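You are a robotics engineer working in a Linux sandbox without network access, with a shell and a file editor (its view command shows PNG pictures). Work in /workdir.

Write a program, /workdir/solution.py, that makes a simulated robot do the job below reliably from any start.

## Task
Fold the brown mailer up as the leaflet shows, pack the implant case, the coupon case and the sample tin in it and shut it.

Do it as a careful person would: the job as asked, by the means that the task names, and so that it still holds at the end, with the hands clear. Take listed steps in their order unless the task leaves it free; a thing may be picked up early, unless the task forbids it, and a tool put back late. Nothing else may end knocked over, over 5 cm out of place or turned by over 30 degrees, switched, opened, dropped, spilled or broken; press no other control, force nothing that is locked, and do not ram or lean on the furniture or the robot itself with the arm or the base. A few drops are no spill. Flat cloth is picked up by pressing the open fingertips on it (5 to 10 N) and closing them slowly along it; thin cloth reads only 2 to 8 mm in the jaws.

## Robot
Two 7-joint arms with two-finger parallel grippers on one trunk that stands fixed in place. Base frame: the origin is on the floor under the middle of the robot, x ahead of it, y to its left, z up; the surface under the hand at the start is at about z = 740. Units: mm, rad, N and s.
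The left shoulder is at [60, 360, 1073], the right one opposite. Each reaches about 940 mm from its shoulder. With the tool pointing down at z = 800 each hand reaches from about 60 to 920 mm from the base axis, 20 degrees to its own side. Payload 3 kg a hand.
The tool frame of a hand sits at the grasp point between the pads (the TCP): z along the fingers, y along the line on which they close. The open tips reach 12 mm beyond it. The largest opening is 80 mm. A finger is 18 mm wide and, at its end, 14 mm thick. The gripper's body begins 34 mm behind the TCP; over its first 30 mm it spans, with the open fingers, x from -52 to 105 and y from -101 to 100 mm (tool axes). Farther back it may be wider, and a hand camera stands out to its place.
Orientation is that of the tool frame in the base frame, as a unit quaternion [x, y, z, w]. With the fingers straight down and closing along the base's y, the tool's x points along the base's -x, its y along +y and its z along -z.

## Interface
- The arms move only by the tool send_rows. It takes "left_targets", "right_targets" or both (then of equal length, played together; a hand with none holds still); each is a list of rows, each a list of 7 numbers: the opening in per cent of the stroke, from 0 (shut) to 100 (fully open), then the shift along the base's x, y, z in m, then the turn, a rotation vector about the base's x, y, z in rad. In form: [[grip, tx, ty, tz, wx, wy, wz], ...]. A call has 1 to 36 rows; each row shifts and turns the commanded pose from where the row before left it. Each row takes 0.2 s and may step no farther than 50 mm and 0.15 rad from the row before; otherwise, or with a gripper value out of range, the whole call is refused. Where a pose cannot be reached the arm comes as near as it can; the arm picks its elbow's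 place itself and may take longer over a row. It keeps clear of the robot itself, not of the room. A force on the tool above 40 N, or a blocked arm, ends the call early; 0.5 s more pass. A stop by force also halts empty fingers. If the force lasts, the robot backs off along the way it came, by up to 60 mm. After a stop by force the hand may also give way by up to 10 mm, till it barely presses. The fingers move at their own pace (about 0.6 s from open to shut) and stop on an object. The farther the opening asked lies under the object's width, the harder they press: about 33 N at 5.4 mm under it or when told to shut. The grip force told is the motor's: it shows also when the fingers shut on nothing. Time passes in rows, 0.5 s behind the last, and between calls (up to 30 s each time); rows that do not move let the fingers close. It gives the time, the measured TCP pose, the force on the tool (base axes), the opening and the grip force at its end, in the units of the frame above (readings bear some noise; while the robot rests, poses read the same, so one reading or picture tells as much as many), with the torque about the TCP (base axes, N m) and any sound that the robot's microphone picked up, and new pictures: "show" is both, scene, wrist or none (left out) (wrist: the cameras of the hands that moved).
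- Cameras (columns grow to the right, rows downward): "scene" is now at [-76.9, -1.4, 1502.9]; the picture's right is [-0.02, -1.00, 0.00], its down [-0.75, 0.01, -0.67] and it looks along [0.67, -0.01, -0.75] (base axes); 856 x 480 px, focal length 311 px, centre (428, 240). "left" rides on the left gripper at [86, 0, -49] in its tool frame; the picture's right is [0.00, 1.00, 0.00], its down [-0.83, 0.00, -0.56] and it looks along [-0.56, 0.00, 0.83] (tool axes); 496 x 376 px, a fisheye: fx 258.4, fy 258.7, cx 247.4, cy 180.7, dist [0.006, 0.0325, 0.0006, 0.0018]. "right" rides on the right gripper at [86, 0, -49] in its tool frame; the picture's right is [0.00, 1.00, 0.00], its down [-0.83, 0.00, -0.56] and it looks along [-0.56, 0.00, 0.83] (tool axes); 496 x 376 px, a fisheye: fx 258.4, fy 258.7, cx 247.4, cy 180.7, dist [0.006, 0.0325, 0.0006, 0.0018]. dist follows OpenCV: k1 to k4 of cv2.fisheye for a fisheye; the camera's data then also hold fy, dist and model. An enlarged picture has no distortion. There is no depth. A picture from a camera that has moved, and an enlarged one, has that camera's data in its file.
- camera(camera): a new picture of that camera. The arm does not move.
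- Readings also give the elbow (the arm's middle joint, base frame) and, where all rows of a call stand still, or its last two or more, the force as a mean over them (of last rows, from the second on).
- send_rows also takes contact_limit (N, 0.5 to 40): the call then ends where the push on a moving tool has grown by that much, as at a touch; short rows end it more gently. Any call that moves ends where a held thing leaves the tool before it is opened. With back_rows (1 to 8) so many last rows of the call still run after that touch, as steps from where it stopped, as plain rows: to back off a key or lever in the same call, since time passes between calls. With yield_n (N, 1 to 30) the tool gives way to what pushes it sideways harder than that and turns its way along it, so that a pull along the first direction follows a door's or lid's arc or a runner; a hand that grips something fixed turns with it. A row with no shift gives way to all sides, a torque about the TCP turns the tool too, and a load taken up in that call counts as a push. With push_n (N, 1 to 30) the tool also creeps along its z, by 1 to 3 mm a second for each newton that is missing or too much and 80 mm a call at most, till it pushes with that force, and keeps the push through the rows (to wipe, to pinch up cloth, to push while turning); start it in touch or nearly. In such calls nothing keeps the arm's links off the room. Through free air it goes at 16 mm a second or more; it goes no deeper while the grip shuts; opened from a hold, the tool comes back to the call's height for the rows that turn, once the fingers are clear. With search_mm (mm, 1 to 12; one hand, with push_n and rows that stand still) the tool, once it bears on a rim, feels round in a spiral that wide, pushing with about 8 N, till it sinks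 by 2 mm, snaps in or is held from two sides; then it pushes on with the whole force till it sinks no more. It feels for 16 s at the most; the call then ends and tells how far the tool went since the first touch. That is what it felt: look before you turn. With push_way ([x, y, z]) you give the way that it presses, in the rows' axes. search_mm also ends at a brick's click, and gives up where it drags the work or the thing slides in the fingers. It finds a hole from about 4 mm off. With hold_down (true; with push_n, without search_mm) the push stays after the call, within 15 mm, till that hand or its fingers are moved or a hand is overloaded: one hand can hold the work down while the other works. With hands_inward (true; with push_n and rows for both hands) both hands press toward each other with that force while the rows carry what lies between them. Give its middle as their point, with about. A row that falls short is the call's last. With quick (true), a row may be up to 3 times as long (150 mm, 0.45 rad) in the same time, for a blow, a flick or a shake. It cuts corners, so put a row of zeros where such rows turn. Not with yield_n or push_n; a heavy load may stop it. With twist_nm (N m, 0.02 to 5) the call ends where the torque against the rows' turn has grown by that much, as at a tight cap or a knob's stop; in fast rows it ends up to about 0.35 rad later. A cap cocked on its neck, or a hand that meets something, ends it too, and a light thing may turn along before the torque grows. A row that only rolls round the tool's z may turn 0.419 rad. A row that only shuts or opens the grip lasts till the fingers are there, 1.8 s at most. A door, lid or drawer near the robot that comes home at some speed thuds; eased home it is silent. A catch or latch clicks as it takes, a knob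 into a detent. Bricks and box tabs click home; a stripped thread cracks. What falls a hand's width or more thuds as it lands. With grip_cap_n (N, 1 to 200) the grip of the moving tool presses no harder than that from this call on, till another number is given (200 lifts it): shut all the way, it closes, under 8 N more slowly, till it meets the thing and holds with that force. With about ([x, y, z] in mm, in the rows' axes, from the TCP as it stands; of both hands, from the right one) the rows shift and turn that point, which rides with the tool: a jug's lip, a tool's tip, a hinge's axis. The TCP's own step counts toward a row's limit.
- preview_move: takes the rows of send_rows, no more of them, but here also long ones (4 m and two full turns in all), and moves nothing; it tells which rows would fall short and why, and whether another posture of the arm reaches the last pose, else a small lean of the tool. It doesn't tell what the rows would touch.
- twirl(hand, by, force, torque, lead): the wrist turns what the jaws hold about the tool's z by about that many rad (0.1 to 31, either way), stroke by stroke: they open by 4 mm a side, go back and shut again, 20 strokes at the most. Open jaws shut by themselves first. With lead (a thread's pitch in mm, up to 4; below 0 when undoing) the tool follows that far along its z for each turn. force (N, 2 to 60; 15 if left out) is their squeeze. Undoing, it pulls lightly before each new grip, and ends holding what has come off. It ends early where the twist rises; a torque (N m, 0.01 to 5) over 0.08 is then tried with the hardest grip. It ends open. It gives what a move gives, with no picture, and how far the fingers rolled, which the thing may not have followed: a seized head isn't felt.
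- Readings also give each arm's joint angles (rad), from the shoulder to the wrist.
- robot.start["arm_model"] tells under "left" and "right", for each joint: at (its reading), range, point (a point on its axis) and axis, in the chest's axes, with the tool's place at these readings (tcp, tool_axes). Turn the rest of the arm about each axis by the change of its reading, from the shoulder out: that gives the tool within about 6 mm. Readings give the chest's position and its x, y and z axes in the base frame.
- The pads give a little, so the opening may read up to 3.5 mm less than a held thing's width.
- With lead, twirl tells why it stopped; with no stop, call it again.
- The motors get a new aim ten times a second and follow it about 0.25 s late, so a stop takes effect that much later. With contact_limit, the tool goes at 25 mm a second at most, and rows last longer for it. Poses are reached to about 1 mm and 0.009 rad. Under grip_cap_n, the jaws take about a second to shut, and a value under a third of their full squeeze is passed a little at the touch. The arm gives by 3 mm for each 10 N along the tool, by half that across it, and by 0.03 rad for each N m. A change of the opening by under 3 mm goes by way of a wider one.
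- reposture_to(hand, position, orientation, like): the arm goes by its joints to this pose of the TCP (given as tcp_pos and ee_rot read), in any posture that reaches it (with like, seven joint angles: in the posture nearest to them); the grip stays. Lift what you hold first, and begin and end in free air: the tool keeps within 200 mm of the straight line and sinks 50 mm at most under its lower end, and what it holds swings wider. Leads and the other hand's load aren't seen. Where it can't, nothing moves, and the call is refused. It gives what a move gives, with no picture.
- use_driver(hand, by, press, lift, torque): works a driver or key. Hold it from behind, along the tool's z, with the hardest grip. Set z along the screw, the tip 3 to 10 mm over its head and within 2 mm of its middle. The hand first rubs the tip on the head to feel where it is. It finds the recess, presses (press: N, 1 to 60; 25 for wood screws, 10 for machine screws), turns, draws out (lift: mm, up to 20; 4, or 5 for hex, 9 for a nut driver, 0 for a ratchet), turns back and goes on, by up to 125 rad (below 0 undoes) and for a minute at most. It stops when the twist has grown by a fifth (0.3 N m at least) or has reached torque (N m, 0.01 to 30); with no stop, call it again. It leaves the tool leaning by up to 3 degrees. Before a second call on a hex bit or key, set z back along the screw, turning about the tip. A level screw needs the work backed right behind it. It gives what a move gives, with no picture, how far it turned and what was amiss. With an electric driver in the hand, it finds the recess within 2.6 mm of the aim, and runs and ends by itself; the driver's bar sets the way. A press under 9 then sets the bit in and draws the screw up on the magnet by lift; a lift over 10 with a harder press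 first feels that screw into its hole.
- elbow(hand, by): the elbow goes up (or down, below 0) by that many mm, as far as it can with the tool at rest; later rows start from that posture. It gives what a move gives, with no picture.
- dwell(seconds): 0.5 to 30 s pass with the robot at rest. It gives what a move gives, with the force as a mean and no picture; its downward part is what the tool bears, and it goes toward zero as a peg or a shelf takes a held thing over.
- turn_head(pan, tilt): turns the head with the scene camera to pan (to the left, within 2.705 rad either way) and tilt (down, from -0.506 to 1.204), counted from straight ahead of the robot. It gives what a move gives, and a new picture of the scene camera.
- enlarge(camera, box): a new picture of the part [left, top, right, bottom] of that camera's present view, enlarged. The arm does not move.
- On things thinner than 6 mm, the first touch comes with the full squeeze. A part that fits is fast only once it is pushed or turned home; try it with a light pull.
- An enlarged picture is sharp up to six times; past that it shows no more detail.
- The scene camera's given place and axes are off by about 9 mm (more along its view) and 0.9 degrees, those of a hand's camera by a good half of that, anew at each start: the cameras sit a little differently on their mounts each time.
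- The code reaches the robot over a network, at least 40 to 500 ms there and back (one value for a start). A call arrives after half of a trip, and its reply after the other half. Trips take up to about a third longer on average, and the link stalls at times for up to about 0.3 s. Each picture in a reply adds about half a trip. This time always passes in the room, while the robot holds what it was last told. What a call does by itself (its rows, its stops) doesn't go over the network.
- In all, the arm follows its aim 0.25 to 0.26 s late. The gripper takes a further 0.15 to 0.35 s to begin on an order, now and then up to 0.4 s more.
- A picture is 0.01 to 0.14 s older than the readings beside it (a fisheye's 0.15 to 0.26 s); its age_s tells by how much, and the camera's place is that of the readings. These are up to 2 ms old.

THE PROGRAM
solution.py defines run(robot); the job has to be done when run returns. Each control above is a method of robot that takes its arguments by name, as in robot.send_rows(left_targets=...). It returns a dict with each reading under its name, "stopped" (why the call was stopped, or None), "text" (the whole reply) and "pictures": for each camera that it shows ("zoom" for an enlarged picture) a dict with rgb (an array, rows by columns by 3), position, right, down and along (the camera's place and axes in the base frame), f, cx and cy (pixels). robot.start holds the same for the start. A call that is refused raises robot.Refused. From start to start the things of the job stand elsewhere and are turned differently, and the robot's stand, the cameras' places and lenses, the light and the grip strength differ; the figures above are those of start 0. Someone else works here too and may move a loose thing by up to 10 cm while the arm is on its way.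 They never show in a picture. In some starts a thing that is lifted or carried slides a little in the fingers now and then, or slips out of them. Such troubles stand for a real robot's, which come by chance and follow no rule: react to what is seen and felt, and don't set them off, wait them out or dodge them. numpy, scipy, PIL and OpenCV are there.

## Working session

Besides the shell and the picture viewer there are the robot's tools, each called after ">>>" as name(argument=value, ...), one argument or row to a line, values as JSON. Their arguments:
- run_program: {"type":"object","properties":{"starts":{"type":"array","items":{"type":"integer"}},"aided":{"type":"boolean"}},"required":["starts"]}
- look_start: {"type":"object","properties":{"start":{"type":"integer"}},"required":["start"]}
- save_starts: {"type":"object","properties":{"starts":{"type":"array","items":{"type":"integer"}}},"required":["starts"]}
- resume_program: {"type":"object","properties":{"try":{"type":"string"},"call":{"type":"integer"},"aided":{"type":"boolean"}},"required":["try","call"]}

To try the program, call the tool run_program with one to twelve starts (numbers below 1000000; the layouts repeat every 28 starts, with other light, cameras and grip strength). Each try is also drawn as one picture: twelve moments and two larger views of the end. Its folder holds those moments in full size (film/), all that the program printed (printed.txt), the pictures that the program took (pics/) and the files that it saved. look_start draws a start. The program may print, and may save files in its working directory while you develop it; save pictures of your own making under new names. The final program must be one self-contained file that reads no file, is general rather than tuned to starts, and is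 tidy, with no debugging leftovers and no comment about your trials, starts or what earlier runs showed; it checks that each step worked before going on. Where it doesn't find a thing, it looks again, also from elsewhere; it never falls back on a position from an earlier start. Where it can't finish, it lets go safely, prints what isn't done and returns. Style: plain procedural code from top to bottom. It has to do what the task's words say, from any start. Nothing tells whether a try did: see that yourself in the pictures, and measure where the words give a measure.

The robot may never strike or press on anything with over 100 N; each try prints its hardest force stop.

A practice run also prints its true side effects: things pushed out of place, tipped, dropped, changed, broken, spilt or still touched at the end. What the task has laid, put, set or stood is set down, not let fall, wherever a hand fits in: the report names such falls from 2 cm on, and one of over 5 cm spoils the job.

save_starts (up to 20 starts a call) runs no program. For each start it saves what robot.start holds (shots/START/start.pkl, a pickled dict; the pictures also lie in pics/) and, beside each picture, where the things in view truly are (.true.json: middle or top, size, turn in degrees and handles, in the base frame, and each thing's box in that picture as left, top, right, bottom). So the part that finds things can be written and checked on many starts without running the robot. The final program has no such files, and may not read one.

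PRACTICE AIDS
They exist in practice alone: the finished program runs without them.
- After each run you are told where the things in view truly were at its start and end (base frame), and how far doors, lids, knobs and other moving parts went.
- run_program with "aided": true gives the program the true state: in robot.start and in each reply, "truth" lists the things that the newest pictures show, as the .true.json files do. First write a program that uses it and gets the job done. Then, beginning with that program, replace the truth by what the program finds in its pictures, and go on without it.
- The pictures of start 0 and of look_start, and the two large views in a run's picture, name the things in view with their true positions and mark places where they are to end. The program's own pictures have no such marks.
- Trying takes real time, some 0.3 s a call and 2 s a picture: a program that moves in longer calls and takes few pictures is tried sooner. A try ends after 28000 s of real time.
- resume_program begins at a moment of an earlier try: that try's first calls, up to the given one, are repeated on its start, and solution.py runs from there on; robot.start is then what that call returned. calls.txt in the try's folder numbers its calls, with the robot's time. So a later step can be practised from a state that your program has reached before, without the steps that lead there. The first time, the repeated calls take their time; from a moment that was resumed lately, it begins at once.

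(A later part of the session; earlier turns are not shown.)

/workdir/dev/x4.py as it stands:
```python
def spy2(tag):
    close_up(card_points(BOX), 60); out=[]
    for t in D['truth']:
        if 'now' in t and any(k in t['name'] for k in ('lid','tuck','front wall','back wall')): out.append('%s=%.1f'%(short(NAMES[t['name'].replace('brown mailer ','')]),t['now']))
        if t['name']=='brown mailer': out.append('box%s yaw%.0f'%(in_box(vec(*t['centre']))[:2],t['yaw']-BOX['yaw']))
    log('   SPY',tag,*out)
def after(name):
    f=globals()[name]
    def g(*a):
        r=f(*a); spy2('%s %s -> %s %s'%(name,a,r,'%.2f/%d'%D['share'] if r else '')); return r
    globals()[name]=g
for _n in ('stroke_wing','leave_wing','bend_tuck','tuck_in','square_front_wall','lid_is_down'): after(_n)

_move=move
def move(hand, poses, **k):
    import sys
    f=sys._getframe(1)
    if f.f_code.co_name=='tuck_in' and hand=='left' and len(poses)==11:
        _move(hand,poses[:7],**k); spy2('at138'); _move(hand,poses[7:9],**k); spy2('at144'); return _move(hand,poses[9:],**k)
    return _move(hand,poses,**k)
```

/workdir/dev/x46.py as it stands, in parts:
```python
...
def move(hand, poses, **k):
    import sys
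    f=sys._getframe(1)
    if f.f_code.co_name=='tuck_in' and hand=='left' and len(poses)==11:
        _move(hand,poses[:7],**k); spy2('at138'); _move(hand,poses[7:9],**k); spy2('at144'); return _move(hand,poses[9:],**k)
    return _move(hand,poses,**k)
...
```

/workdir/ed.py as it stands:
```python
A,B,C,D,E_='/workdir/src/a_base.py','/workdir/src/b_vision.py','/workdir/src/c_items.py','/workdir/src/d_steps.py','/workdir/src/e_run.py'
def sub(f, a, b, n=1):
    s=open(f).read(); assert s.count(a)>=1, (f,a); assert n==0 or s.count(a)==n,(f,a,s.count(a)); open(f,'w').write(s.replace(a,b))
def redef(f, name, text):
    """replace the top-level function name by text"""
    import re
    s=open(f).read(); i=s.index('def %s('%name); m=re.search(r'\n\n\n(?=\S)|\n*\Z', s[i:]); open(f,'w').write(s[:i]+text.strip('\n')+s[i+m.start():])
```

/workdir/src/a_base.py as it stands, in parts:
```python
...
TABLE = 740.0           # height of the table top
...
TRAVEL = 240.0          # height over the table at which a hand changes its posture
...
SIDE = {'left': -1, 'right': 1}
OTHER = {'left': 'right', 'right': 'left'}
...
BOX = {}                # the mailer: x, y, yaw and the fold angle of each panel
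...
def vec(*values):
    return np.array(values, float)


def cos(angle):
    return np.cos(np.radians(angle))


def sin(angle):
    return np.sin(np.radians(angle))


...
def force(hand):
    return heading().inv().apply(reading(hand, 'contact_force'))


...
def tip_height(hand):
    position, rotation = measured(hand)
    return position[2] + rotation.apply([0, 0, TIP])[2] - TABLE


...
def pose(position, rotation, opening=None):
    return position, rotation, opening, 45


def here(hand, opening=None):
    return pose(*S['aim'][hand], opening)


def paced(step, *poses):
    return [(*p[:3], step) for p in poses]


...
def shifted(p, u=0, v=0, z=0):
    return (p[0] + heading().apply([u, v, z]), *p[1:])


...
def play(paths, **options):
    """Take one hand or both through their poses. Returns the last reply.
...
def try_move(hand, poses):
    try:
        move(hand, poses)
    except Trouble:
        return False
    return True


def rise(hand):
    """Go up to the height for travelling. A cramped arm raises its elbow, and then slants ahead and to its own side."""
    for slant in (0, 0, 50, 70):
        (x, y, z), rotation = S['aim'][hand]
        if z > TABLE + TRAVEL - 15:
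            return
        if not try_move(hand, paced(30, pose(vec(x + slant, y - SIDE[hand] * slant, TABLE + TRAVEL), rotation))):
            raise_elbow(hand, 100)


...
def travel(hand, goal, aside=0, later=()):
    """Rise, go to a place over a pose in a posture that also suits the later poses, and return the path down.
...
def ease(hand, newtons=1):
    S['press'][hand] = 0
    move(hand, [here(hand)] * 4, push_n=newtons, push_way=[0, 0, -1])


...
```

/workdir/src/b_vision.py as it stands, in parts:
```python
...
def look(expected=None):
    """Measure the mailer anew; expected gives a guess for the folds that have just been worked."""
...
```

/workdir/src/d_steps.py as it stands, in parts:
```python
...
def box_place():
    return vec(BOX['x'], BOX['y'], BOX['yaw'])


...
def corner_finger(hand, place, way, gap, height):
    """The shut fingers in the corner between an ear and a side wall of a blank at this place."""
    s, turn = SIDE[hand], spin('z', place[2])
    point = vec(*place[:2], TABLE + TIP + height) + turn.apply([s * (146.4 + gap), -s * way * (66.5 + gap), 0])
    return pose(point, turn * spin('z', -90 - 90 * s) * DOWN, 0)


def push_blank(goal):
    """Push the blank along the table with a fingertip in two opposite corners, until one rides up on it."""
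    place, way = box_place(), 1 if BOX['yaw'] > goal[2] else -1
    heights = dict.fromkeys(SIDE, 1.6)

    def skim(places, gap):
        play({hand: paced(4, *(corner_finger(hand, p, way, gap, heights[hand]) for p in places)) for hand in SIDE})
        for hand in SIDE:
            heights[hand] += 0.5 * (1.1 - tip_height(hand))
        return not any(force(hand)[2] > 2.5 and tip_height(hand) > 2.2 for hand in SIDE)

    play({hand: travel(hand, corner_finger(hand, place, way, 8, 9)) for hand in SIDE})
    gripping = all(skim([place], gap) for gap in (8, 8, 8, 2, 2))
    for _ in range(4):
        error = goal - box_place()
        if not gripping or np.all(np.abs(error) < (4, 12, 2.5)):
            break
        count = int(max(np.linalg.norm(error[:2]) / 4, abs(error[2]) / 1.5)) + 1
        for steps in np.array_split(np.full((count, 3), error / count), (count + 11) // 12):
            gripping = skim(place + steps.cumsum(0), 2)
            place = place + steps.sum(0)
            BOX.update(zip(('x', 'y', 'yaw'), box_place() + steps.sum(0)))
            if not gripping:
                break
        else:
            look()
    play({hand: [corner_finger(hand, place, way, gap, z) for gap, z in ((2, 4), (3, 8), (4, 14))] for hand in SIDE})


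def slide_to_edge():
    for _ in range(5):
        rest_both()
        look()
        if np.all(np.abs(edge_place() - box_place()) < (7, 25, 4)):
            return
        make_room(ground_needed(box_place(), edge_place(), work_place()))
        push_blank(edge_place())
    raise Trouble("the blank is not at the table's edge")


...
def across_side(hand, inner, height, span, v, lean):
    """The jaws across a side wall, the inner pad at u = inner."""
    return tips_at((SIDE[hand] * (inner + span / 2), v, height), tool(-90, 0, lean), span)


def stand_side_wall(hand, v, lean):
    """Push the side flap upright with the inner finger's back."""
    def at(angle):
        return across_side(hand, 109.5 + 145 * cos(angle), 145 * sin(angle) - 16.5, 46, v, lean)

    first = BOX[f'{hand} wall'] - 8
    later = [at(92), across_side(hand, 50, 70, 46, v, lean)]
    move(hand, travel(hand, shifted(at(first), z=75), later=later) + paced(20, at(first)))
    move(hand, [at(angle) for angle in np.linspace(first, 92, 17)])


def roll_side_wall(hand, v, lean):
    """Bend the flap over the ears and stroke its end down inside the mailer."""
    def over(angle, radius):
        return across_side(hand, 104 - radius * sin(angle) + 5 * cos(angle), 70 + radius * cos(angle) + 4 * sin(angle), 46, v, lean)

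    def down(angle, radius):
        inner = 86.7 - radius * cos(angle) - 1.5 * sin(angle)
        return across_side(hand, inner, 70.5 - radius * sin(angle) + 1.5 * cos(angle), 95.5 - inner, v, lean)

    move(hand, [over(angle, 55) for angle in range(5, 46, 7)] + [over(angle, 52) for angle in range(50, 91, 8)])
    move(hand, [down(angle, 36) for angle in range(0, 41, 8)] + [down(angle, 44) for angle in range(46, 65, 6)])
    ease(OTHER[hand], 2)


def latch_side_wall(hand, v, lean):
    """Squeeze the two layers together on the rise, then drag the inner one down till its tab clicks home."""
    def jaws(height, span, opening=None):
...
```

View /workdir/pics/m.png

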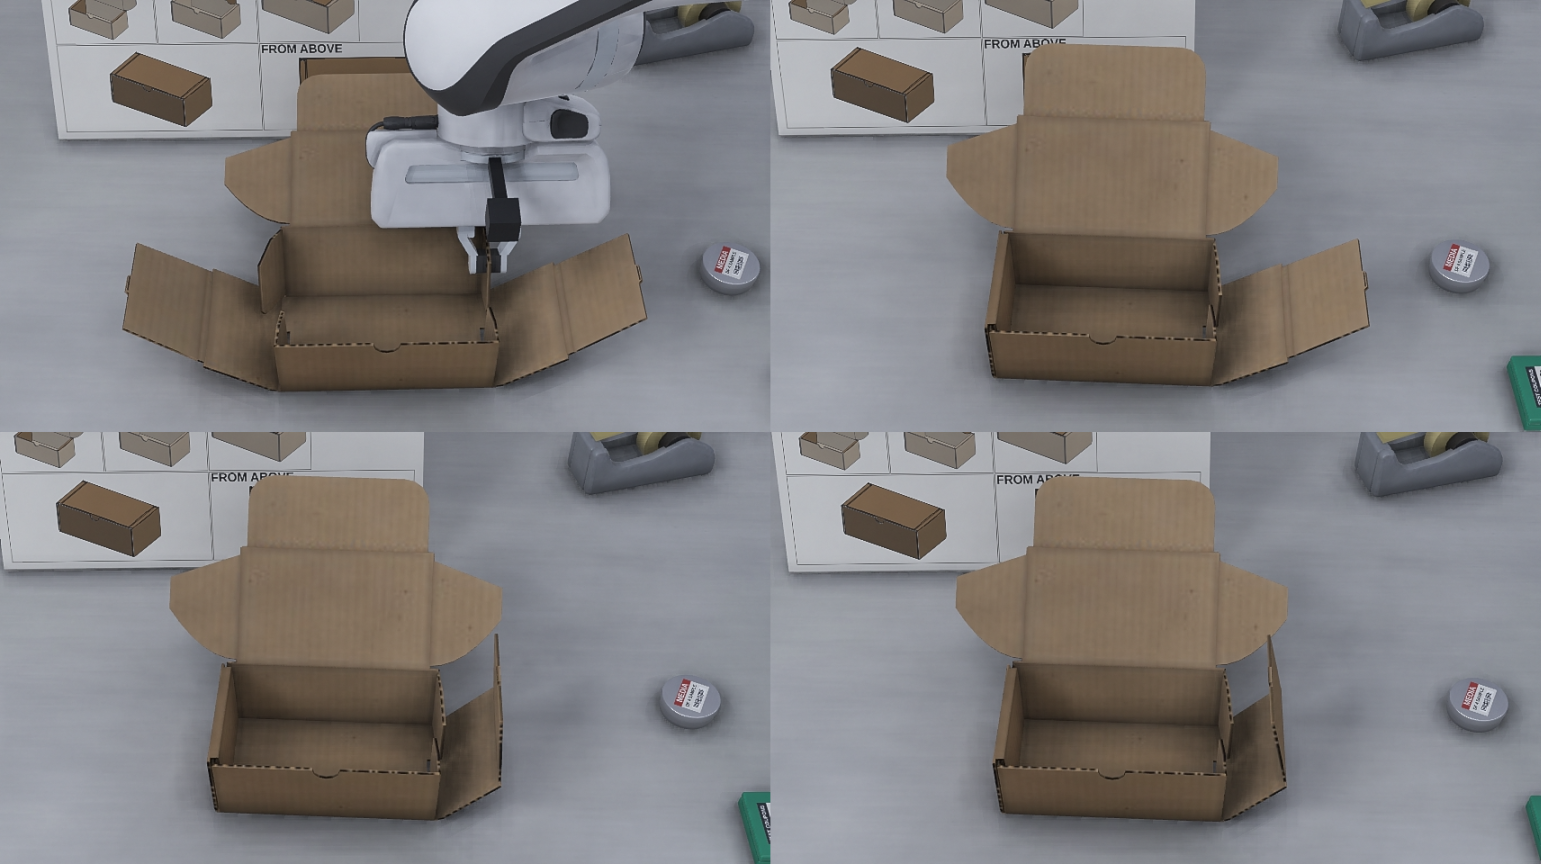

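```bash
cd /workdir; for d in runs/109_start{59,65,41,35,28,57,66,30} $(ls -d runs/*_start12 | tail -2); do echo "# $d"; n=$(grep -n 'push_blank' $d/joints.txt | head -1 | cut -d: -f1); grep -e push_blank $d/joints.txt | cut -d' ' -f1,5- | sed -n '1,2p;$p'; grep 'push_blank:1121' $d/log.txt | sed -e 's/ t=[0-9]*//' -e 's/  */ /g' | awk '{print}' | grep -o -P '\[[^]]*\] F' | tr -d '[]F' | awk '{printf "%s ", $3} END {print ""}'; done; grep -n -e 'row 2[0-9]' -e 'row 8' runs/109_start40/calls.txt | cut -c1-300 | head -5; sed -n '76p' runs/109_start40/calls.txt | cut -c1-400
```

```text
# runs/109_start59
#33 L [61, -24, -58, 147, -27, 50, -94] R [31, -32, -38, 155, -24, 53, 12]
#34 L [61, -24, -58, 147, -27, 50, -94] R [-28, 19, 71, 124, -23, 52, -7]
#46 L [74, 20, -27, 157, 63, 10, -104] R [-22, 38, 43, 133, -58, 30, -22]
0.4 0.1 1.4 1.4 0.2 1.7 1.5 1.1 
# runs/109_start65
#50 L [59, -42, -56, 156, -41, 58, -79] R [31, -32, -38, 155, -24, 53, 12]
#51 L [59, -42, -56, 156, -41, 58, -79] R [-45, 19, 90, 132, -25, 51, -3]
#66 L [144, -36, -119, 163, -94, 31, 24] R [-24, 28, 42, 150, -66, 20, -12]
0.8 1.3 0.7 1.2 1.2 1.4 1.4 0.8 0.6 1.6 1.6 0.7 
# runs/109_start41
#33 L [71, -10, -53, 140, -11, 47, -89] R [31, -32, -38, 155, -24, 53, 12]
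#34 L [71, -10, -53, 140, -11, 47, -88] R [29, 0, -2, 133, 0, 47, -38]
#46 L [71, 19, -23, 158, 61, 8, -100] R [23, 27, 5, 137, -8, 17, -58]
2.1 0.9 0.6 1.7 1.6 1.5 
# runs/109_start35
#50 L [-55, 19, 83, 129, -25, 51, -75] R [31, -32, -38, 155, -24, 53, 12]
#51 L [-55, 19, 83, 129, -25, 51, -75] R [81, -9, -63, 138, -11, 47, -36]
#62 L [-15, 22, 33, 156, -67, 13, -7] R [62, 31, -28, 135, 41, 22, -91]
0.9 0.5 1.5 1.6 1. 0.6 
# runs/109_start28
#50 L [-12, 30, 41, 98, -22, 60, -101] R [31, -32, -38, 155, -24, 53, 12]
#51 L [-12, 30, 41, 98, -22, 60, -101] R [23, 0, -6, 133, 0, 47, -26]
#63 L [5, 19, 12, 156, -36, 7, -37] R [17, 32, 10, 126, -13, 23, -53]
1.4 0.7 1.6 0.7 0.7 1.1 1.5 1.1 
# runs/109_start57
#67 L [65, -13, -44, 144, -12, 46, -58] R [31, -32, -38, 155, -24, 53, 12]
#68 L [65, -13, -44, 144, -12, 46, -58] R [-78, 45, 117, 153, -46, 61, -17]
#79 L [63, 22, -20, 151, 42, 11, -87] R [-30, 26, 52, 164, -92, 20, 21]
1.5 0.3 1. -0.1 0.6 1.2 
# runs/109_start66
#50 L [84, -12, -47, 142, -12, 46, -36] R [31, -32, -38, 155, -24, 53, 12]
#51 L [84, -12, -47, 142, -12, 46, -36] R [67, -59, -47, 169, -44, 67, -39]
#63 L [64, 22, -21, 151, 42, 11, -89] R [-70, -20, 141, 165, 91, 12, -106]
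0.5 0.4 1.4 1.3 1.4 1.4 
# runs/109_start30
#50 L [-54, 19, 94, 134, -25, 51, -11] R [31, -32, -38, 155, -24, 53, 12]
#51 L [-54, 19, 94, 134, -25, 51, -11] R [66, -42, -58, 156, -42, 58, -70]
#62 L [-24, 33, 43, 142, -61, 25, -17] R [140, -36, -121, 159, -87, 31, 11]
1.6 0.1 0.4 0.5 1.3 0.2 
# runs/099_start12

# runs/101_start12
#67 L [64, -41, -60, 153, -42, 58, -80] R [31, -32, -38, 155, -24, 53, 12]
#68 L [64, -41, -60, 153, -42, 58, -80] R [-45, 18, 89, 132, -24, 50, -3]
#82 L [142, -35, -122, 158, -88, 30, 13] R [-26, 33, 44, 143, -63, 25, -17]

76 139.1 s send_rows
```

```bash
cd /workdir; cat > /tmp/e.py <<'E'
exec(open('ed.py').read())
sub(A,"""        if not try_move(hand, paced(30, pose(vec(x + slant, y - SIDE[hand] * slant, TABLE + TRAVEL), rotation))):
""","""        heights = min(z + slant / 2, TABLE + TRAVEL), TABLE + TRAVEL
        if not try_move(hand, paced(30, *(pose(vec(x + slant, y - SIDE[hand] * slant, h), rotation) for h in heights))):
""")
redef(D,'push_blank','''
def push_blank(goal):
    """Push the blank along the table with a fingertip in two opposite corners, until one catches or rides up."""
    place, way = box_place(), 1 if BOX['yaw'] > goal[2] else -1
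    heights = dict.fromkeys(SIDE, 1.6)

    def skim(places, gap):
        reply = play({hand: paced(4, *(corner_finger(hand, p, way, gap, heights[hand]) for p in places)) for hand in SIDE},
                     contact_limit=15)
        for hand in SIDE:
            heights[hand] += 0.5 * (1.3 - tip_height(hand))
        return not reply['stopped'] and not any(force(hand)[2] > 2.5 and tip_height(hand) > 2.2 for hand in SIDE)

    play({hand: travel(hand, corner_finger(hand, place, way, 8, 9)) for hand in SIDE})
    gripping = all(skim([place], gap) for gap in (8, 8, 8, 2, 2))
    for _ in range(4):
        error = goal - box_place()
        if not gripping or np.all(np.abs(error) < (4, 12, 2.5)):
            break
        count = int(max(np.linalg.norm(error[:2]) / 4, abs(error[2]) / 1.5)) + 1
        for steps in np.array_split(np.full((count, 3), error / count), (count + 11) // 12):
            gripping = skim(place + steps.cumsum(0), 2)
            moved = steps.sum(0) * (1 if gripping else 0.5)
            place = place + moved
            BOX.update(zip(('x', 'y', 'yaw'), box_place() + moved))
            if not gripping:
                break
        else:
            look()
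    play({hand: [shifted(here(hand), s * gap, -s * way * gap, z) for gap, z in ((0, 3), (1, 7), (2, 13))] for hand, s in SIDE.items()})
''')
sub(D,"""def slide_to_edge():
    for _ in range(5):""","""def slide_to_edge():
    for _ in range(6):""")
sub(D,"145 * sin(angle) - 16.5, 46, v, lean)","145 * sin(angle) - 16.5, 52, v, lean)")
sub(D,"across_side(hand, 50, 70, 46, v, lean)]","across_side(hand, 50, 70, 52, v, lean)]")
redef(D,'roll_side_wall','''
def roll_side_wall(hand, v, lean):
    """Bend the flap over the ears, prop the wall with the outer finger and stroke the flap's end down inside."""
    def over(angle, radius):
        return across_side(hand, 104 - radius * sin(angle) + 5 * cos(angle), 70 + radius * cos(angle) + 4 * sin(angle), 52, v, lean)

    def down(angle, radius, outer=95.5):
        inner = 86.7 - radius * cos(angle) - 1.5 * sin(angle)
        return across_side(hand, inner, 70.5 - radius * sin(angle) + 1.5 * cos(angle), outer - inner, v, lean)

    move(hand, [over(angle, 55) for angle in range(5, 46, 7)] + [over(angle, 52) for angle in range(50, 91, 8)]
         + [down(angle, 35, 104) for angle in (0, 6, 11)])
    move(hand, [down(12, 35, outer) for outer in (100, 95.5, 95.5, 95.5)])
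    move(hand, [down(angle, 36) for angle in range(18, 43, 8)] + [down(angle, 44) for angle in range(46, 65, 6)])
    ease(OTHER[hand], 2)
''')
E
python3 - < /tmp/e.py; ./mk hook stop=17; grep -n "outer wall\|== step 1[45]" runs/109_start65/log.txt | head; sed -n '278,280p' runs/109_start65/calls.txt
```

```text
316:== step 14 lock the left wall call 246 real 518
351:== step 15 lock the right wall call 278 real 602
278 578.2 s enlarge
279 582.0 s reposture_to
280 584.6 s send_rows
```

```bash
cd /workdir; ./mk hook extra=dev/x4.py
```

```text
(no output)
```

>>> run_program(
  starts=[40,65,68,56,58,61,62,64],
  aided=true,
)

```text
start 40: the program ran to its end; ended at 979 s after 475 calls; force stops 0; side effects: none; picture: runs/110_start40/film.png
truly, at the start (base frame, mm): brown mailer middle [435.0, 159.0, 741.0], turned -117.0 degrees; implant case middle [548.0, 456.0, 749.0], turned -129.0 degrees; brown mailer inside top [438.0, 157.0, 743.0], turned -117.0 degrees; coupon case middle [470.0, -252.0, 748.0], turned 87.0 degrees; sample tin middle [374.0, -111.0, 749.0], turned 126.0 degrees; brown mailer left inner wall middle [526.0, 339.0, 741.0], turned to -0.0 degrees (shut 90.0, open 0.0); brown mailer left wall top middle [510.0, 307.0, 741.0], turned to -0.0 degrees (shut 90.0, open 0.0); brown mailer left outer wall middle [493.0, 273.0, 741.0], turned to -0.0 degrees (shut 90.0, open 0.0); brown mailer right inner wall middle [343.0, -22.0, 741.0], turned to -0.0 degrees (shut 90.0, open 0.0); brown mailer right wall top middle [360.0, 11.0, 741.0], turned to -0.0 degrees (shut 90.0, open 0.0); brown mailer left back ear middle [561.0, 221.0, 741.0], turned to 0.0 degrees (shut 90.0, open 0.0); brown mailer right back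 ear middle [459.0, 20.0, 741.0], turned to 0.0 degrees (shut 90.0, open 0.0); brown mailer left front ear middle [410.0, 297.0, 741.0], turned to -0.0 degrees (shut 90.0, open 0.0); brown mailer right outer wall middle [377.0, 44.0, 741.0], turned to -0.0 degrees (shut 90.0, open 0.0); brown mailer right lid wing middle [538.0, -14.0, 741.0], turned to 0.0 degrees (shut 90.0, open 0.0); brown mailer left lid wing middle [635.0, 178.0, 741.0], turned to 0.0 degrees (shut 90.0, open 0.0)
truly, at the end (base frame, mm): brown mailer middle [500.0, 6.0, 741.0], turned -93.0 degrees; brown mailer left wall top middle [505.0, 97.0, 810.0], turned to 93.4 degrees (shut 90.0, open 0.0); brown mailer right wall top middle [496.0, -84.0, 810.0], turned to 94.7 degrees (shut 90.0, open 0.0); brown mailer left outer wall middle [505.0, 100.0, 776.0], turned to 89.6 degrees (shut 90.0, open 0.0); brown mailer left lid wing middle [506.0, 89.0, 786.0], turned to 89.1 degrees (shut 90.0, open 0.0); brown mailer left inner wall middle [505.0, 93.0, 776.0], turned to 86.0 degrees (shut 90.0, open 0.0); brown mailer right outer wall middle [495.0, -87.0, 776.0], turned to 89.6 degrees (shut 90.0, open 0.0); brown mailer right inner wall middle [496.0, -80.0, 776.0], turned to 84.7 degrees (shut 90.0, open 0.0); brown mailer right lid wing middle [498.0, -70.0, 787.0], turned to 103.2 degrees (shut 90.0, open 0.0); brown mailer lid middle [502.0, 6.0, 812.0], turned to 88.6 degrees (shut 90.0, open 0.0); brown mailer tuck flap middle [452.0, 9.0, 782.0], turned to 91.0 degrees (shut 90.0, open 0.0)
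truly, parts that move: brown mailer left inner wall turns from 90 (shut) to 0 (open) degrees: -0 at the start, -0 to 112.4 on the way, 86 at the end; brown mailer left wall top turns from 90 (shut) to 0 (open) degrees: -0 at the start, -0.5 to 98.1 on the way, 93.4 at the end; brown mailer left outer wall turns from 90 (shut) to 0 (open) degrees: -0 at the start, -1.4 to 90.3 on the way, 89.6 at the end; brown mailer right inner wall turns from 90 (shut) to 0 (open) degrees: -0 at the start, -0 to 110 on the way, 84.7 at the end; brown mailer right wall top turns from 90 (shut) to 0 (open) degrees: -0 at the start, -0.5 to 99 on the way, 94.7 at the end; brown mailer left back ear turns from 90 (shut) to 0 (open) degrees: 0 at the start, -3 to 141 on the way, 89.5 at the end; brown mailer right back ear turns from 90 (shut) to 0 (open) degrees: 0 at the start, -3.8 to 142.8 on the way, 89.5 at the end; brown mailer left front ear turns from 90 (shut) to 0 (open) degrees: -0 at the start, -27.3 to 172 on the way, 89.5 at the end
Trying to pack the implant case: a move was stopped (stopped in row 14 (left hand): the held thing left the tool; the commanded pose is now the measured one).
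The mailer is folded, packed and shut.

start 65: the program ran to its end; ended at 906 s after 452 calls; force stops 0; side effects: none; picture: runs/110_start65/film.png
truly, at the start (base frame, mm): brown mailer middle [425.0, 162.0, 741.0], turned -115.0 degrees; implant case middle [338.0, 436.0, 749.0], turned 158.0 degrees; brown mailer inside top [429.0, 160.0, 743.0], turned -115.0 degrees; coupon case middle [438.0, -238.0, 748.0], turned 98.0 degrees; sample tin middle [481.0, -112.0, 749.0], turned -26.0 degrees; brown mailer left front ear middle [396.0, 300.0, 741.0], turned to -0.0 degrees (shut 90.0, open 0.0); brown mailer left outer wall middle [479.0, 278.0, 741.0], turned to -0.0 degrees (shut 90.0, open 0.0); brown mailer left wall top middle [495.0, 312.0, 741.0], turned to -0.0 degrees (shut 90.0, open 0.0); brown mailer left inner wall middle [511.0, 346.0, 741.0], turned to -0.0 degrees (shut 90.0, open 0.0); brown mailer front wall middle [347.0, 198.0, 741.0], turned to 0.0 degrees (shut 90.0, open 0.0); brown mailer left back ear middle [549.0, 228.0, 741.0], turned to 0.0 degrees (shut 90.0, open 0.0); brown mailer right inner wall middle [339.0, -22.0, 741.0], turned to -0.0 degrees (shut 90.0, open 0.0); brown mailer right wall top middle [355.0, 12.0, 741.0], turned to -0.0 degrees (shut 90.0, open 0.0); brown mailer right back ear middle [454.0, 24.0, 741.0], turned to 0.0 degrees (shut 90.0, open 0.0); brown mailer back wall middle [503.0, 126.0, 741.0], turned to -0.0 degrees (shut 90.0, open 0.0); brown mailer right outer wall middle [371.0, 46.0, 741.0], turned to -0.0 degrees (shut 90.0, open 0.0)
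truly, at the end (base frame, mm): brown mailer middle [505.0, 4.0, 741.0], turned -92.0 degrees; brown mailer left wall top middle [508.0, 94.0, 810.0], turned to 93.3 degrees (shut 90.0, open 0.0); brown mailer right wall top middle [502.0, -86.0, 810.0], turned to 94.3 degrees (shut 90.0, open 0.0); brown mailer left outer wall middle [508.0, 98.0, 776.0], turned to 89.6 degrees (shut 90.0, open 0.0); brown mailer left lid wing middle [513.0, 86.0, 785.0], turned to 89.1 degrees (shut 90.0, open 0.0); brown mailer left inner wall middle [508.0, 90.0, 776.0], turned to 86.1 degrees (shut 90.0, open 0.0); brown mailer right outer wall middle [502.0, -89.0, 776.0], turned to 89.6 degrees (shut 90.0, open 0.0); brown mailer right inner wall middle [502.0, -82.0, 776.0], turned to 85.1 degrees (shut 90.0, open 0.0); brown mailer right lid wing middle [509.0, -72.0, 786.0], turned to 103.2 degrees (shut 90.0, open 0.0); brown mailer lid middle [510.0, 4.0, 811.0], turned to 93.0 degrees (shut 90.0, open 0.0)
truly, parts that move: brown mailer left front ear turns from 90 (shut) to 0 (open) degrees: -0 at the start, -36.1 to 172 on the way, 89.5 at the end; brown mailer left outer wall turns from 90 (shut) to 0 (open) degrees: -0 at the start, -0.5 to 90.3 on the way, 89.6 at the end; brown mailer left wall top turns from 90 (shut) to 0 (open) degrees: -0 at the start, -0.5 to 98.1 on the way, 93.3 at the end; brown mailer left inner wall turns from 90 (shut) to 0 (open) degrees: -0 at the start, -0 to 109.9 on the way, 86.1 at the end; brown mailer front wall turns from 90 (shut) to 0 (open) degrees: 0 at the start, -5.2 to 151.5 on the way, 91.1 at the end; brown mailer left back ear turns from 90 (shut) to 0 (open) degrees: 0 at the start, -1.8 to 137.9 on the way, 89.4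 at the end; brown mailer right inner wall turns from 90 (shut) to 0 (open) degrees: -0 at the start, -0 to 115.5 on the way, 85.1 at the end; brown mailer right wall top turns from 90 (shut) to 0 (open) degrees: -0 at the start, -0.5 to 96.4 on the way, 94.3 at the end
The mailer is folded, packed and shut.

start 68: the program ran to its end; ended at 1054 s after 475 calls; force stops 0; side effects: none; picture: runs/110_start68/film.png
truly, at the start (base frame, mm): brown mailer middle [435.0, 159.0, 741.0], turned -117.0 degrees; implant case middle [548.0, 456.0, 749.0], turned -128.0 degrees; brown mailer inside top [438.0, 157.0, 743.0], turned -117.0 degrees; coupon case middle [471.0, -252.0, 748.0], turned 87.0 degrees; sample tin middle [374.0, -111.0, 749.0], turned 126.0 degrees; brown mailer left inner wall middle [526.0, 340.0, 741.0], turned to -0.0 degrees (shut 90.0, open 0.0); brown mailer left wall top middle [510.0, 307.0, 741.0], turned to -0.0 degrees (shut 90.0, open 0.0); brown mailer right lid wing middle [538.0, -14.0, 741.0], turned to 0.0 degrees (shut 90.0, open 0.0); brown mailer left outer wall middle [492.0, 273.0, 741.0], turned to -0.0 degrees (shut 90.0, open 0.0); brown mailer left back ear middle [561.0, 221.0, 741.0], turned to 0.0 degrees (shut 90.0, open 0.0); brown mailer right back ear middle [459.0, 20.0, 741.0], turned to 0.0 degrees (shut 90.0, open 0.0); brown mailer left front ear middle [410.0, 297.0, 741.0], turned to -0.0 degrees (shut 90.0, open 0.0); brown mailer right inner wall middle [343.0, -22.0, 741.0], turned to -0.0 degrees (shut 90.0, open 0.0); brown mailer right wall top middle [360.0, 11.0, 741.0], turned to -0.0 degrees (shut 90.0, open 0.0); brown mailer left lid wing middle [635.0, 178.0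, 741.0], turned to 0.0 degrees (shut 90.0, open 0.0); brown mailer lid middle [587.0, 82.0, 741.0], turned to -0.0 degrees (shut 90.0, open 0.0)
truly, at the end (base frame, mm): brown mailer middle [502.0, 13.0, 741.0], turned -94.0 degrees; brown mailer left wall top middle [508.0, 103.0, 810.0], turned to 94.1 degrees (shut 90.0, open 0.0); brown mailer left outer wall middle [509.0, 106.0, 776.0], turned to 89.6 degrees (shut 90.0, open 0.0); brown mailer left lid wing middle [511.0, 95.0, 786.0], turned to 89.1 degrees (shut 90.0, open 0.0); brown mailer right wall top middle [495.0, -77.0, 810.0], turned to 94.1 degrees (shut 90.0, open 0.0); brown mailer left inner wall middle [508.0, 99.0, 776.0], turned to 85.3 degrees (shut 90.0, open 0.0); brown mailer right outer wall middle [494.0, -80.0, 776.0], turned to 89.6 degrees (shut 90.0, open 0.0); brown mailer right inner wall middle [495.0, -73.0, 776.0], turned to 85.3 degrees (shut 90.0, open 0.0); brown mailer right lid wing middle [499.0, -63.0, 787.0], turned to 103.2 degrees (shut 90.0, open 0.0); brown mailer lid middle [504.0, 13.0, 812.0], turned to 89.5 degrees (shut 90.0, open 0.0); brown mailer tuck flap middle [454.0, 17.0, 782.0], turned to 90.1 degrees (shut 90.0, open 0.0); brown mailer front wall middle [451.0, 17.0, 776.0], turned to 91.1 degrees (shut 90.0, open 0.0)
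truly, parts that move: brown mailer left inner wall turns from 90 (shut) to 0 (open) degrees: -0 at the start, -0 to 109.4 on the way, 85.3 at the end; brown mailer left wall top turns from 90 (shut) to 0 (open) degrees: -0 at the start, -0.5 to 98.4 on the way, 94.1 at the end; brown mailer right lid wing turns from 90 (shut) to 0 (open) degrees: 0 at the start, 0 to 172 on the way, 103.2 at the end; brown mailer left outer wall turns from 90 (shut) to 0 (open) degrees: -0 at the start, -1.5 to 90.3 on the way, 89.6 at the end; brown mailer left back ear turns from 90 (shut) to 0 (open) degrees: 0 at the start, -3.3 to 143.7 on the way, 89.4 at the end; brown mailer right back ear turns from 90 (shut) to 0 (open) degrees: 0 at the start, -4.1 to 142.1 on the way, 89.4 at the end; brown mailer left front ear turns from 90 (shut) to 0 (open) degrees: -0 at the start, -32.8 to 172 on the way, 89.5 at the end; brown mailer right inner wall turns from 90 (shut) to 0 (open) degrees: -0 at the start, -0.1 to 111 on the way, 85.3 at the end
The mailer is folded, packed and shut.

start 56: the program ran to its end; ended at 944 s after 462 calls; force stops 1, the hardest at 40 N; side effects: none; picture: runs/110_start56/film.png
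truly, at the start (base frame, mm): brown mailer middle [606.0, -51.0, 741.0], turned -137.0 degrees; implant case middle [514.0, 335.0, 749.0], turned -148.0 degrees; brown mailer inside top [608.0, -54.0, 743.0], turned -137.0 degrees; coupon case middle [526.0, -368.0, 748.0], turned -28.0 degrees; sample tin middle [550.0, -275.0, 749.0], turned -90.0 degrees; brown mailer right inner wall middle [457.0, -189.0, 741.0], turned to -0.0 degrees (shut 90.0, open 0.0); brown mailer right wall top middle [484.0, -164.0, 741.0], turned to -0.0 degrees (shut 90.0, open 0.0); brown mailer right outer wall middle [512.0, -138.0, 741.0], turned to -0.0 degrees (shut 90.0, open 0.0); brown mailer left front ear middle [631.0, 87.0, 741.0], turned to -0.0 degrees (shut 90.0, open 0.0); brown mailer right back ear middle [580.0, -190.0, 741.0], turned to 0.0 degrees (shut 90.0, open 0.0); brown mailer right front ear middle [465.0, -66.0, 741.0], turned to -0.0 degrees (shut 90.0, open 0.0); brown mailer front wall middle [547.0, 11.0, 741.0], turned to 0.0 degrees (shut 90.0, open 0.0); brown mailer right lid wing middle [642.0, -249.0, 741.0], turned to 0.0 degrees (shut 90.0, open 0.0); brown mailer left outer wall middle [699.0, 36.0, 741.0], turned to -0.0 degrees (shut 90.0, open 0.0); brown mailer left wall top middle [727.0, 61.0, 741.0], turned to -0.0 degrees (shut 90.0, open 0.0); brown mailer left inner wall middle [754.0, 86.0, 741.0], turned to -0.0 degrees (shut 90.0, open 0.0)
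truly, at the end (base frame, mm): brown mailer middle [501.0, 1.0, 741.0], turned -94.0 degrees; brown mailer right wall top middle [495.0, -89.0, 810.0], turned to 92.4 degrees (shut 90.0, open 0.0); brown mailer left wall top middle [506.0, 91.0, 810.0], turned to 91.7 degrees (shut 90.0, open 0.0); brown mailer right outer wall middle [495.0, -93.0, 776.0], turned to 89.6 degrees (shut 90.0, open 0.0); brown mailer left outer wall middle [506.0, 94.0, 776.0], turned to 89.6 degrees (shut 90.0, open 0.0); brown mailer left lid wing middle [510.0, 83.0, 785.0], turned to 89.1 degrees (shut 90.0, open 0.0); brown mailer right inner wall middle [495.0, -86.0, 777.0], turned to 87.0 degrees (shut 90.0, open 0.0); brown mailer left inner wall middle [506.0, 87.0, 777.0], turned to 87.7 degrees (shut 90.0, open 0.0); brown mailer right lid wing middle [500.0, -76.0, 786.0], turned to 103.2 degrees (shut 90.0, open 0.0); brown mailer lid middle [504.0, 0.0, 810.0], turned to 91.7 degrees (shut 90.0, open 0.0)
truly, parts that move: brown mailer right inner wall turns from 90 (shut) to 0 (open) degrees: -0 at the start, -0 to 111.4 on the way, 87 at the end; brown mailer right wall top turns from 90 (shut) to 0 (open) degrees: -0 at the start, -0.5 to 93.2 on the way, 92.4 at the end; brown mailer right outer wall turns from 90 (shut) to 0 (open) degrees: -0 at the start, -2.2 to 90.4 on the way, 89.6 at the end; brown mailer left front ear turns from 90 (shut) to 0 (open) degrees: -0 at the start, -29.8 to 172 on the way, 89.5 at the end; brown mailer right back ear turns from 90 (shut) to 0 (open) degrees: 0 at the start, -2.2 to 138.3 on the way, 89.4 at the end; brown mailer right front ear turns from 90 (shut) to 0 (open) degrees: -0 at the start, -29.8 to 172 on the way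, 89.5 at the end; brown mailer front wall turns from 90 (shut) to 0 (open) degrees: 0 at the start, -5.5 to 149.6 on the way, 90.7 at the end; brown mailer right lid wing turns from 90 (shut) to 0 (open) degrees: 0 at the start, -0.2 to 172 on the way, 103.2 at the end
The mailer is folded, packed and shut.

start 58: the program ran to its end; ended at 968 s after 477 calls; force stops 1, the hardest at 40 N; side effects: none; picture: runs/110_start58/film.png
truly, at the start (base frame, mm): brown mailer middle [434.0, -125.0, 741.0], turned -68.0 degrees; implant case middle [415.0, 258.0, 749.0], turned 120.0 degrees; brown mailer inside top [437.0, -124.0, 743.0], turned -68.0 degrees; coupon case middle [505.0, -458.0, 748.0], turned -38.0 degrees; sample tin middle [626.0, -309.0, 749.0], turned 70.0 degrees; brown mailer right inner wall middle [508.0, -314.0, 741.0], turned to -0.0 degrees (shut 90.0, open 0.0); brown mailer right wall top middle [494.0, -279.0, 741.0], turned to -0.0 degrees (shut 90.0, open 0.0); brown mailer right front ear middle [396.0, -261.0, 741.0], turned to -0.0 degrees (shut 90.0, open 0.0); brown mailer right outer wall middle [481.0, -244.0, 741.0], turned to -0.0 degrees (shut 90.0, open 0.0); brown mailer right back ear middle [554.0, -199.0, 741.0], turned to 0.0 degrees (shut 90.0, open 0.0); brown mailer left wall top middle [373.0, 29.0, 741.0], turned to -0.0 degrees (shut 90.0, open 0.0); brown mailer left outer wall middle [387.0, -6.0, 741.0], turned to -0.0 degrees (shut 90.0, open 0.0); brown mailer left inner wall middle [359.0, 64.0, 741.0], turned to -0.0 degrees (shut 90.0, open 0.0); brown mailer left back ear middle [471.0, 11.0, 741.0], turned to 0.0 degrees (shut 90.0, open 0.0); brown mailer front wall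 middle [354.0, -157.0, 741.0], turned to 0.0 degrees (shut 90.0, open 0.0); brown mailer left front ear middle [314.0, -51.0, 741.0], turned to -0.0 degrees (shut 90.0, open 0.0)
truly, at the end (base frame, mm): brown mailer middle [495.0, 9.0, 741.0], turned -92.0 degrees; brown mailer left wall top middle [498.0, 99.0, 810.0], turned to 93.5 degrees (shut 90.0, open 0.0); brown mailer right wall top middle [493.0, -81.0, 810.0], turned to 94.3 degrees (shut 90.0, open 0.0); brown mailer left outer wall middle [498.0, 103.0, 776.0], turned to 89.6 degrees (shut 90.0, open 0.0); brown mailer left lid wing middle [503.0, 91.0, 786.0], turned to 89.1 degrees (shut 90.0, open 0.0); brown mailer left inner wall middle [498.0, 95.0, 776.0], turned to 85.9 degrees (shut 90.0, open 0.0); brown mailer right outer wall middle [492.0, -84.0, 776.0], turned to 89.6 degrees (shut 90.0, open 0.0); brown mailer right inner wall middle [493.0, -77.0, 776.0], turned to 85.1 degrees (shut 90.0, open 0.0); brown mailer right lid wing middle [498.0, -67.0, 786.0], turned to 103.2 degrees (shut 90.0, open 0.0); brown mailer lid middle [500.0, 9.0, 811.0], turned to 91.9 degrees (shut 90.0, open 0.0); brown mailer tuck flap middle [449.0, 10.0, 781.0], turned to 87.5 degrees (shut 90.0, open 0.0); brown mailer front wall middle [444.0, 11.0, 776.0], turned to 91.1 degrees (shut 90.0, open 0.0)
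truly, parts that move: brown mailer right inner wall turns from 90 (shut) to 0 (open) degrees: -0 at the start, -0 to 111.9 on the way, 85.1 at the end; brown mailer right wall top turns from 90 (shut) to 0 (open) degrees: -0 at the start, -0.5 to 98.5 on the way, 94.3 at the end; brown mailer right front ear turns from 90 (shut) to 0 (open) degrees: -0 at the start, -29.8 to 172 on the way, 89.5 at the end; brown mailer right outer wall turns from 90 (shut) to 0 (open) degrees: -0 at the start, -2.2 to 90.4 on the way, 89.6 at the end; brown mailer right back ear turns from 90 (shut) to 0 (open) degrees: 0 at the start, -3 to 140.5 on the way, 89.4 at the end; brown mailer left wall top turns from 90 (shut) to 0 (open) degrees: -0 at the start, -0.5 to 98.9 on the way, 93.5 at the end; brown mailer left outer wall turns from 90 (shut) to 0 (open) degrees: -0 at the start, -2.2 to 90.4 on the way, 89.6 at the end; brown mailer left inner wall turns from 90 (shut) to 0 (open) degrees: -0 at the start, -0 to 109.8 on the way, 85.9 at the end
The mailer is folded, packed and shut.

start 61: the program ran to its end; ended at 956 s after 456 calls; force stops 0; side effects: none; picture: runs/110_start61/film.png
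truly, at the start (base frame, mm): brown mailer middle [518.0, 5.0, 741.0], turned -32.0 degrees; implant case middle [438.0, 275.0, 749.0], turned -57.0 degrees; brown mailer inside top [520.0, 8.0, 743.0], turned -32.0 degrees; coupon case middle [392.0, -221.0, 748.0], turned -169.0 degrees; sample tin middle [552.0, -245.0, 749.0], turned -133.0 degrees; brown mailer left lid wing middle [518.0, 205.0, 741.0], turned to 0.0 degrees (shut 90.0, open 0.0); brown mailer left back ear middle [468.0, 136.0, 741.0], turned to 0.0 degrees (shut 90.0, open 0.0); brown mailer lid middle [609.0, 149.0, 741.0], turned to -0.0 degrees (shut 90.0, open 0.0); brown mailer back wall middle [564.0, 77.0, 741.0], turned to -0.0 degrees (shut 90.0, open 0.0); brown mailer tuck flap middle [652.0, 217.0, 741.0], turned to -0.0 degrees (shut 90.0, open 0.0); brown mailer left outer wall middle [410.0, 73.0, 741.0], turned to -0.0 degrees (shut 90.0, open 0.0); brown mailer left wall top middle [378.0, 93.0, 741.0], turned to -0.0 degrees (shut 90.0, open 0.0); brown mailer right lid wing middle [699.0, 91.0, 741.0], turned to 0.0 degrees (shut 90.0, open 0.0); brown mailer right back ear middle [658.0, 16.0, 741.0], turned to 0.0 degrees (shut 90.0, open 0.0); brown mailer right front ear middle [568.0, -127.0, 741.0], turned to -0.0 degrees (shut 90.0, open 0.0); brown mailer left inner wall middle [346.0, 113.0, 741.0], turned to -0.0 degrees (shut 90.0, open 0.0)
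truly, at the end (base frame, mm): brown mailer middle [505.0, 5.0, 741.0], turned -93.0 degrees; brown mailer left wall top middle [510.0, 95.0, 810.0], turned to 93.1 degrees (shut 90.0, open 0.0); brown mailer right wall top middle [501.0, -85.0, 810.0], turned to 94.7 degrees (shut 90.0, open 0.0); brown mailer left outer wall middle [510.0, 98.0, 776.0], turned to 89.6 degrees (shut 90.0, open 0.0); brown mailer left lid wing middle [512.0, 87.0, 785.0], turned to 89.1 degrees (shut 90.0, open 0.0); brown mailer left inner wall middle [510.0, 91.0, 777.0], turned to 86.3 degrees (shut 90.0, open 0.0); brown mailer right outer wall middle [501.0, -89.0, 776.0], turned to 89.6 degrees (shut 90.0, open 0.0); brown mailer right inner wall middle [501.0, -82.0, 776.0], turned to 84.7 degrees (shut 90.0, open 0.0); brown mailer right lid wing middle [505.0, -71.0, 786.0], turned to 103.2 degrees (shut 90.0, open 0.0); brown mailer lid middle [508.0, 5.0, 811.0], turned to 90.4 degrees (shut 90.0, open 0.0)
truly, parts that move: brown mailer left lid wing turns from 90 (shut) to 0 (open) degrees: 0 at the start, -1.5 to 103.6 on the way, 89.1 at the end; brown mailer left back ear turns from 90 (shut) to 0 (open) degrees: 0 at the start, -2 to 140.1 on the way, 89.4 at the end; brown mailer lid turns from 90 (shut) to 0 (open) degrees: -0 at the start, -102 to 90.5 on the way, 90.4 at the end; brown mailer back wall turns from 90 (shut) to 0 (open) degrees: -0 at the start, -2.4 to 137.1 on the way, 89.3 at the end; brown mailer tuck flap turns from 90 (shut) to 0 (open) degrees: -0 at the start, -0 to 114.6 on the way, 89.2 at the end; brown mailer left outer wall turns from 90 (shut) to 0 (open) degrees: -0 at the start, -1.7 to 90.3 on the way, 89.6 at the end; brown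 mailer left wall top turns from 90 (shut) to 0 (open) degrees: -0 at the start, -0.5 to 98.8 on the way, 93.1 at the end; brown mailer right lid wing turns from 90 (shut) to 0 (open) degrees: 0 at the start, 0 to 172 on the way, 103.2 at the end
The mailer is folded, packed and shut.

start 62: the program ran to its end; ended at 1038 s after 511 calls; force stops 0; side effects: none; picture: runs/110_start62/film.png
truly, at the start (base frame, mm): brown mailer middle [517.0, 119.0, 741.0], turned -36.0 degrees; implant case middle [422.0, 421.0, 749.0], turned 44.0 degrees; brown mailer inside top [520.0, 122.0, 743.0], turned -36.0 degrees; coupon case middle [374.0, -243.0, 748.0], turned -114.0 degrees; sample tin middle [455.0, -145.0, 749.0], turned 100.0 degrees; brown mailer left back ear middle [477.0, 254.0, 741.0], turned to 0.0 degrees (shut 90.0, open 0.0); brown mailer left outer wall middle [414.0, 195.0, 741.0], turned to -0.0 degrees (shut 90.0, open 0.0); brown mailer left wall top middle [384.0, 217.0, 741.0], turned to -0.0 degrees (shut 90.0, open 0.0); brown mailer back wall middle [568.0, 188.0, 741.0], turned to -0.0 degrees (shut 90.0, open 0.0); brown mailer left lid wing middle [531.0, 319.0, 741.0], turned to 0.0 degrees (shut 90.0, open 0.0); brown mailer left inner wall middle [354.0, 239.0, 741.0], turned to -0.0 degrees (shut 90.0, open 0.0); brown mailer left front ear middle [376.0, 118.0, 741.0], turned to -0.0 degrees (shut 90.0, open 0.0); brown mailer lid middle [618.0, 256.0, 741.0], turned to -0.0 degrees (shut 90.0, open 0.0); brown mailer front wall middle [466.0, 50.0, 741.0], turned to 0.0 degrees (shut 90.0, open 0.0); brown mailer right front ear middle [558.0, -16.0, 741.0], turned to -0.0 degrees (shut 90.0, open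 0.0); brown mailer right inner wall middle [680.0, -1.0, 741.0], turned to -0.0 degrees (shut 90.0, open 0.0)
truly, at the end (base frame, mm): brown mailer middle [500.0, 6.0, 741.0], turned -96.0 degrees; brown mailer left wall top middle [510.0, 95.0, 810.0], turned to 93.2 degrees (shut 90.0, open 0.0); brown mailer right wall top middle [490.0, -84.0, 810.0], turned to 94.1 degrees (shut 90.0, open 0.0); brown mailer left outer wall middle [510.0, 98.0, 776.0], turned to 89.6 degrees (shut 90.0, open 0.0); brown mailer left lid wing middle [514.0, 87.0, 787.0], turned to 89.1 degrees (shut 90.0, open 0.0); brown mailer right outer wall middle [489.0, -87.0, 776.0], turned to 89.6 degrees (shut 90.0, open 0.0); brown mailer left inner wall middle [509.0, 91.0, 777.0], turned to 86.2 degrees (shut 90.0, open 0.0); brown mailer right front ear middle [462.0, -81.0, 774.0], turned to 89.5 degrees (shut 90.0, open 0.0); brown mailer right inner wall middle [490.0, -80.0, 776.0], turned to 85.3 degrees (shut 90.0, open 0.0); brown mailer right lid wing middle [496.0, -71.0, 787.0], turned to 103.2 degrees (shut 90.0, open 0.0); brown mailer lid middle [505.0, 5.0, 812.0], turned to 91.2 degrees (shut 90.0, open 0.0); brown mailer tuck flap middle [453.0, 11.0, 782.0], turned to 88.2 degrees (shut 90.0, open 0.0); brown mailer front wall middle [449.0, 11.0, 776.0], turned to 91.1 degrees (shut 90.0, open 0.0)
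truly, parts that move: brown mailer left back ear turns from 90 (shut) to 0 (open) degrees: 0 at the start, -3.1 to 143.2 on the way, 89.4 at the end; brown mailer left outer wall turns from 90 (shut) to 0 (open) degrees: -0 at the start, -1.1 to 90.3 on the way, 89.6 at the end; brown mailer left wall top turns from 90 (shut) to 0 (open) degrees: -0 at the start, -0.5 to 98.9 on the way, 93.2 at the end; brown mailer back wall turns from 90 (shut) to 0 (open) degrees: -0 at the start, -2.4 to 138.2 on the way, 87 at the end; brown mailer left lid wing turns from 90 (shut) to 0 (open) degrees: 0 at the start, -1.7 to 106.4 on the way, 89.1 at the end; brown mailer left inner wall turns from 90 (shut) to 0 (open) degrees: -0 at the start, -0 to 110.9 on the way, 86.2 at the end; brown mailer left front ear turns from 90 (shut) to 0 (open) degrees: -0 at the start, -29.5 to 172 on the way, 89.5 at the end; brown mailer lid turns from 90 (shut) to 0 (open) degrees: -0 at the start, -102.4 to 91.3 on the way, 91.2 at the end
The mailer is folded, packed and shut.

start 64: the program ran to its end; ended at 996 s after 461 calls; force stops 0; side effects: none; picture: runs/110_start64/film.png
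truly, at the start (base frame, mm): brown mailer middle [459.0, -10.0, 741.0], turned -156.0 degrees; implant case middle [421.0, 263.0, 749.0], turned 39.0 degrees; brown mailer inside top [461.0, -14.0, 743.0], turned -156.0 degrees; coupon case middle [446.0, -279.0, 748.0], turned -149.0 degrees; sample tin middle [590.0, -348.0, 749.0], turned -152.0 degrees; brown mailer left inner wall middle [645.0, 72.0, 741.0], turned to -0.0 degrees (shut 90.0, open 0.0); brown mailer left wall top middle [611.0, 57.0, 741.0], turned to -0.0 degrees (shut 90.0, open 0.0); brown mailer left front ear middle [528.0, 113.0, 741.0], turned to -0.0 degrees (shut 90.0, open 0.0); brown mailer left outer wall middle [576.0, 42.0, 741.0], turned to -0.0 degrees (shut 90.0, open 0.0); brown mailer tuck flap middle [561.0, -240.0, 741.0], turned to -0.0 degrees (shut 90.0, open 0.0); brown mailer left back ear middle [597.0, -42.0, 741.0], turned to 0.0 degrees (shut 90.0, open 0.0); leaflet middle [906.0, -31.0, 873.0], turned -103.0 degrees; brown mailer right lid wing middle [430.0, -209.0, 741.0], turned to 0.0 degrees (shut 90.0, open 0.0); brown mailer lid middle [528.0, -166.0, 741.0], turned to -0.0 degrees (shut 90.0, open 0.0); brown mailer front wall middle [425.0, 68.0, 741.0], turned to 0.0 degrees (shut 90.0, open 0.0); brown mailer left lid wing middle [626.0, -122.0, 741.0], turned to 0.0 degrees (shut 90.0, open 0.0)
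truly, at the end (base frame, mm): brown mailer middle [506.0, 5.0, 741.0], turned -93.0 degrees; brown mailer left wall top middle [511.0, 96.0, 810.0], turned to 93.2 degrees (shut 90.0, open 0.0); brown mailer right wall top middle [501.0, -85.0, 810.0], turned to 94.3 degrees (shut 90.0, open 0.0); brown mailer left outer wall middle [512.0, 99.0, 776.0], turned to 89.6 degrees (shut 90.0, open 0.0); brown mailer left lid wing middle [514.0, 88.0, 786.0], turned to 89.1 degrees (shut 90.0, open 0.0); brown mailer left inner wall middle [511.0, 92.0, 777.0], turned to 86.2 degrees (shut 90.0, open 0.0); brown mailer right outer wall middle [501.0, -88.0, 776.0], turned to 89.6 degrees (shut 90.0, open 0.0); brown mailer right inner wall middle [501.0, -81.0, 776.0], turned to 85.1 degrees (shut 90.0, open 0.0); brown mailer right lid wing middle [505.0, -71.0, 787.0], turned to 103.1 degrees (shut 90.0, open 0.0); brown mailer lid middle [510.0, 5.0, 812.0], turned to 90.2 degrees (shut 90.0, open 0.0); brown mailer tuck flap middle [459.0, 8.0, 782.0], turned to 89.4 degrees (shut 90.0, open 0.0)
truly, parts that move: brown mailer left inner wall turns from 90 (shut) to 0 (open) degrees: -0 at the start, -0 to 107.9 on the way, 86.2 at the end; brown mailer left wall top turns from 90 (shut) to 0 (open) degrees: -0 at the start, -0.5 to 99.1 on the way, 93.2 at the end; brown mailer left front ear turns from 90 (shut) to 0 (open) degrees: -0 at the start, -34.6 to 172 on the way, 89.5 at the end; brown mailer left outer wall turns from 90 (shut) to 0 (open) degrees: -0 at the start, -0.1 to 90.4 on the way, 89.6 at the end; brown mailer tuck flap turns from 90 (shut) to 0 (open) degrees: -0 at the start, -0 to 114.6 on the way, 89.4 at the end; brown mailer left back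 ear turns from 90 (shut) to 0 (open) degrees: 0 at the start, -2 to 142.6 on the way, 89.4 at the end; brown mailer right lid wing turns from 90 (shut) to 0 (open) degrees: 0 at the start, -0.2 to 172 on the way, 103.1 at the end; brown mailer lid turns from 90 (shut) to 0 (open) degrees: -0 at the start, -102.2 to 90.2 on the way, 90.2 at the end
The mailer is folded, packed and shut.
```

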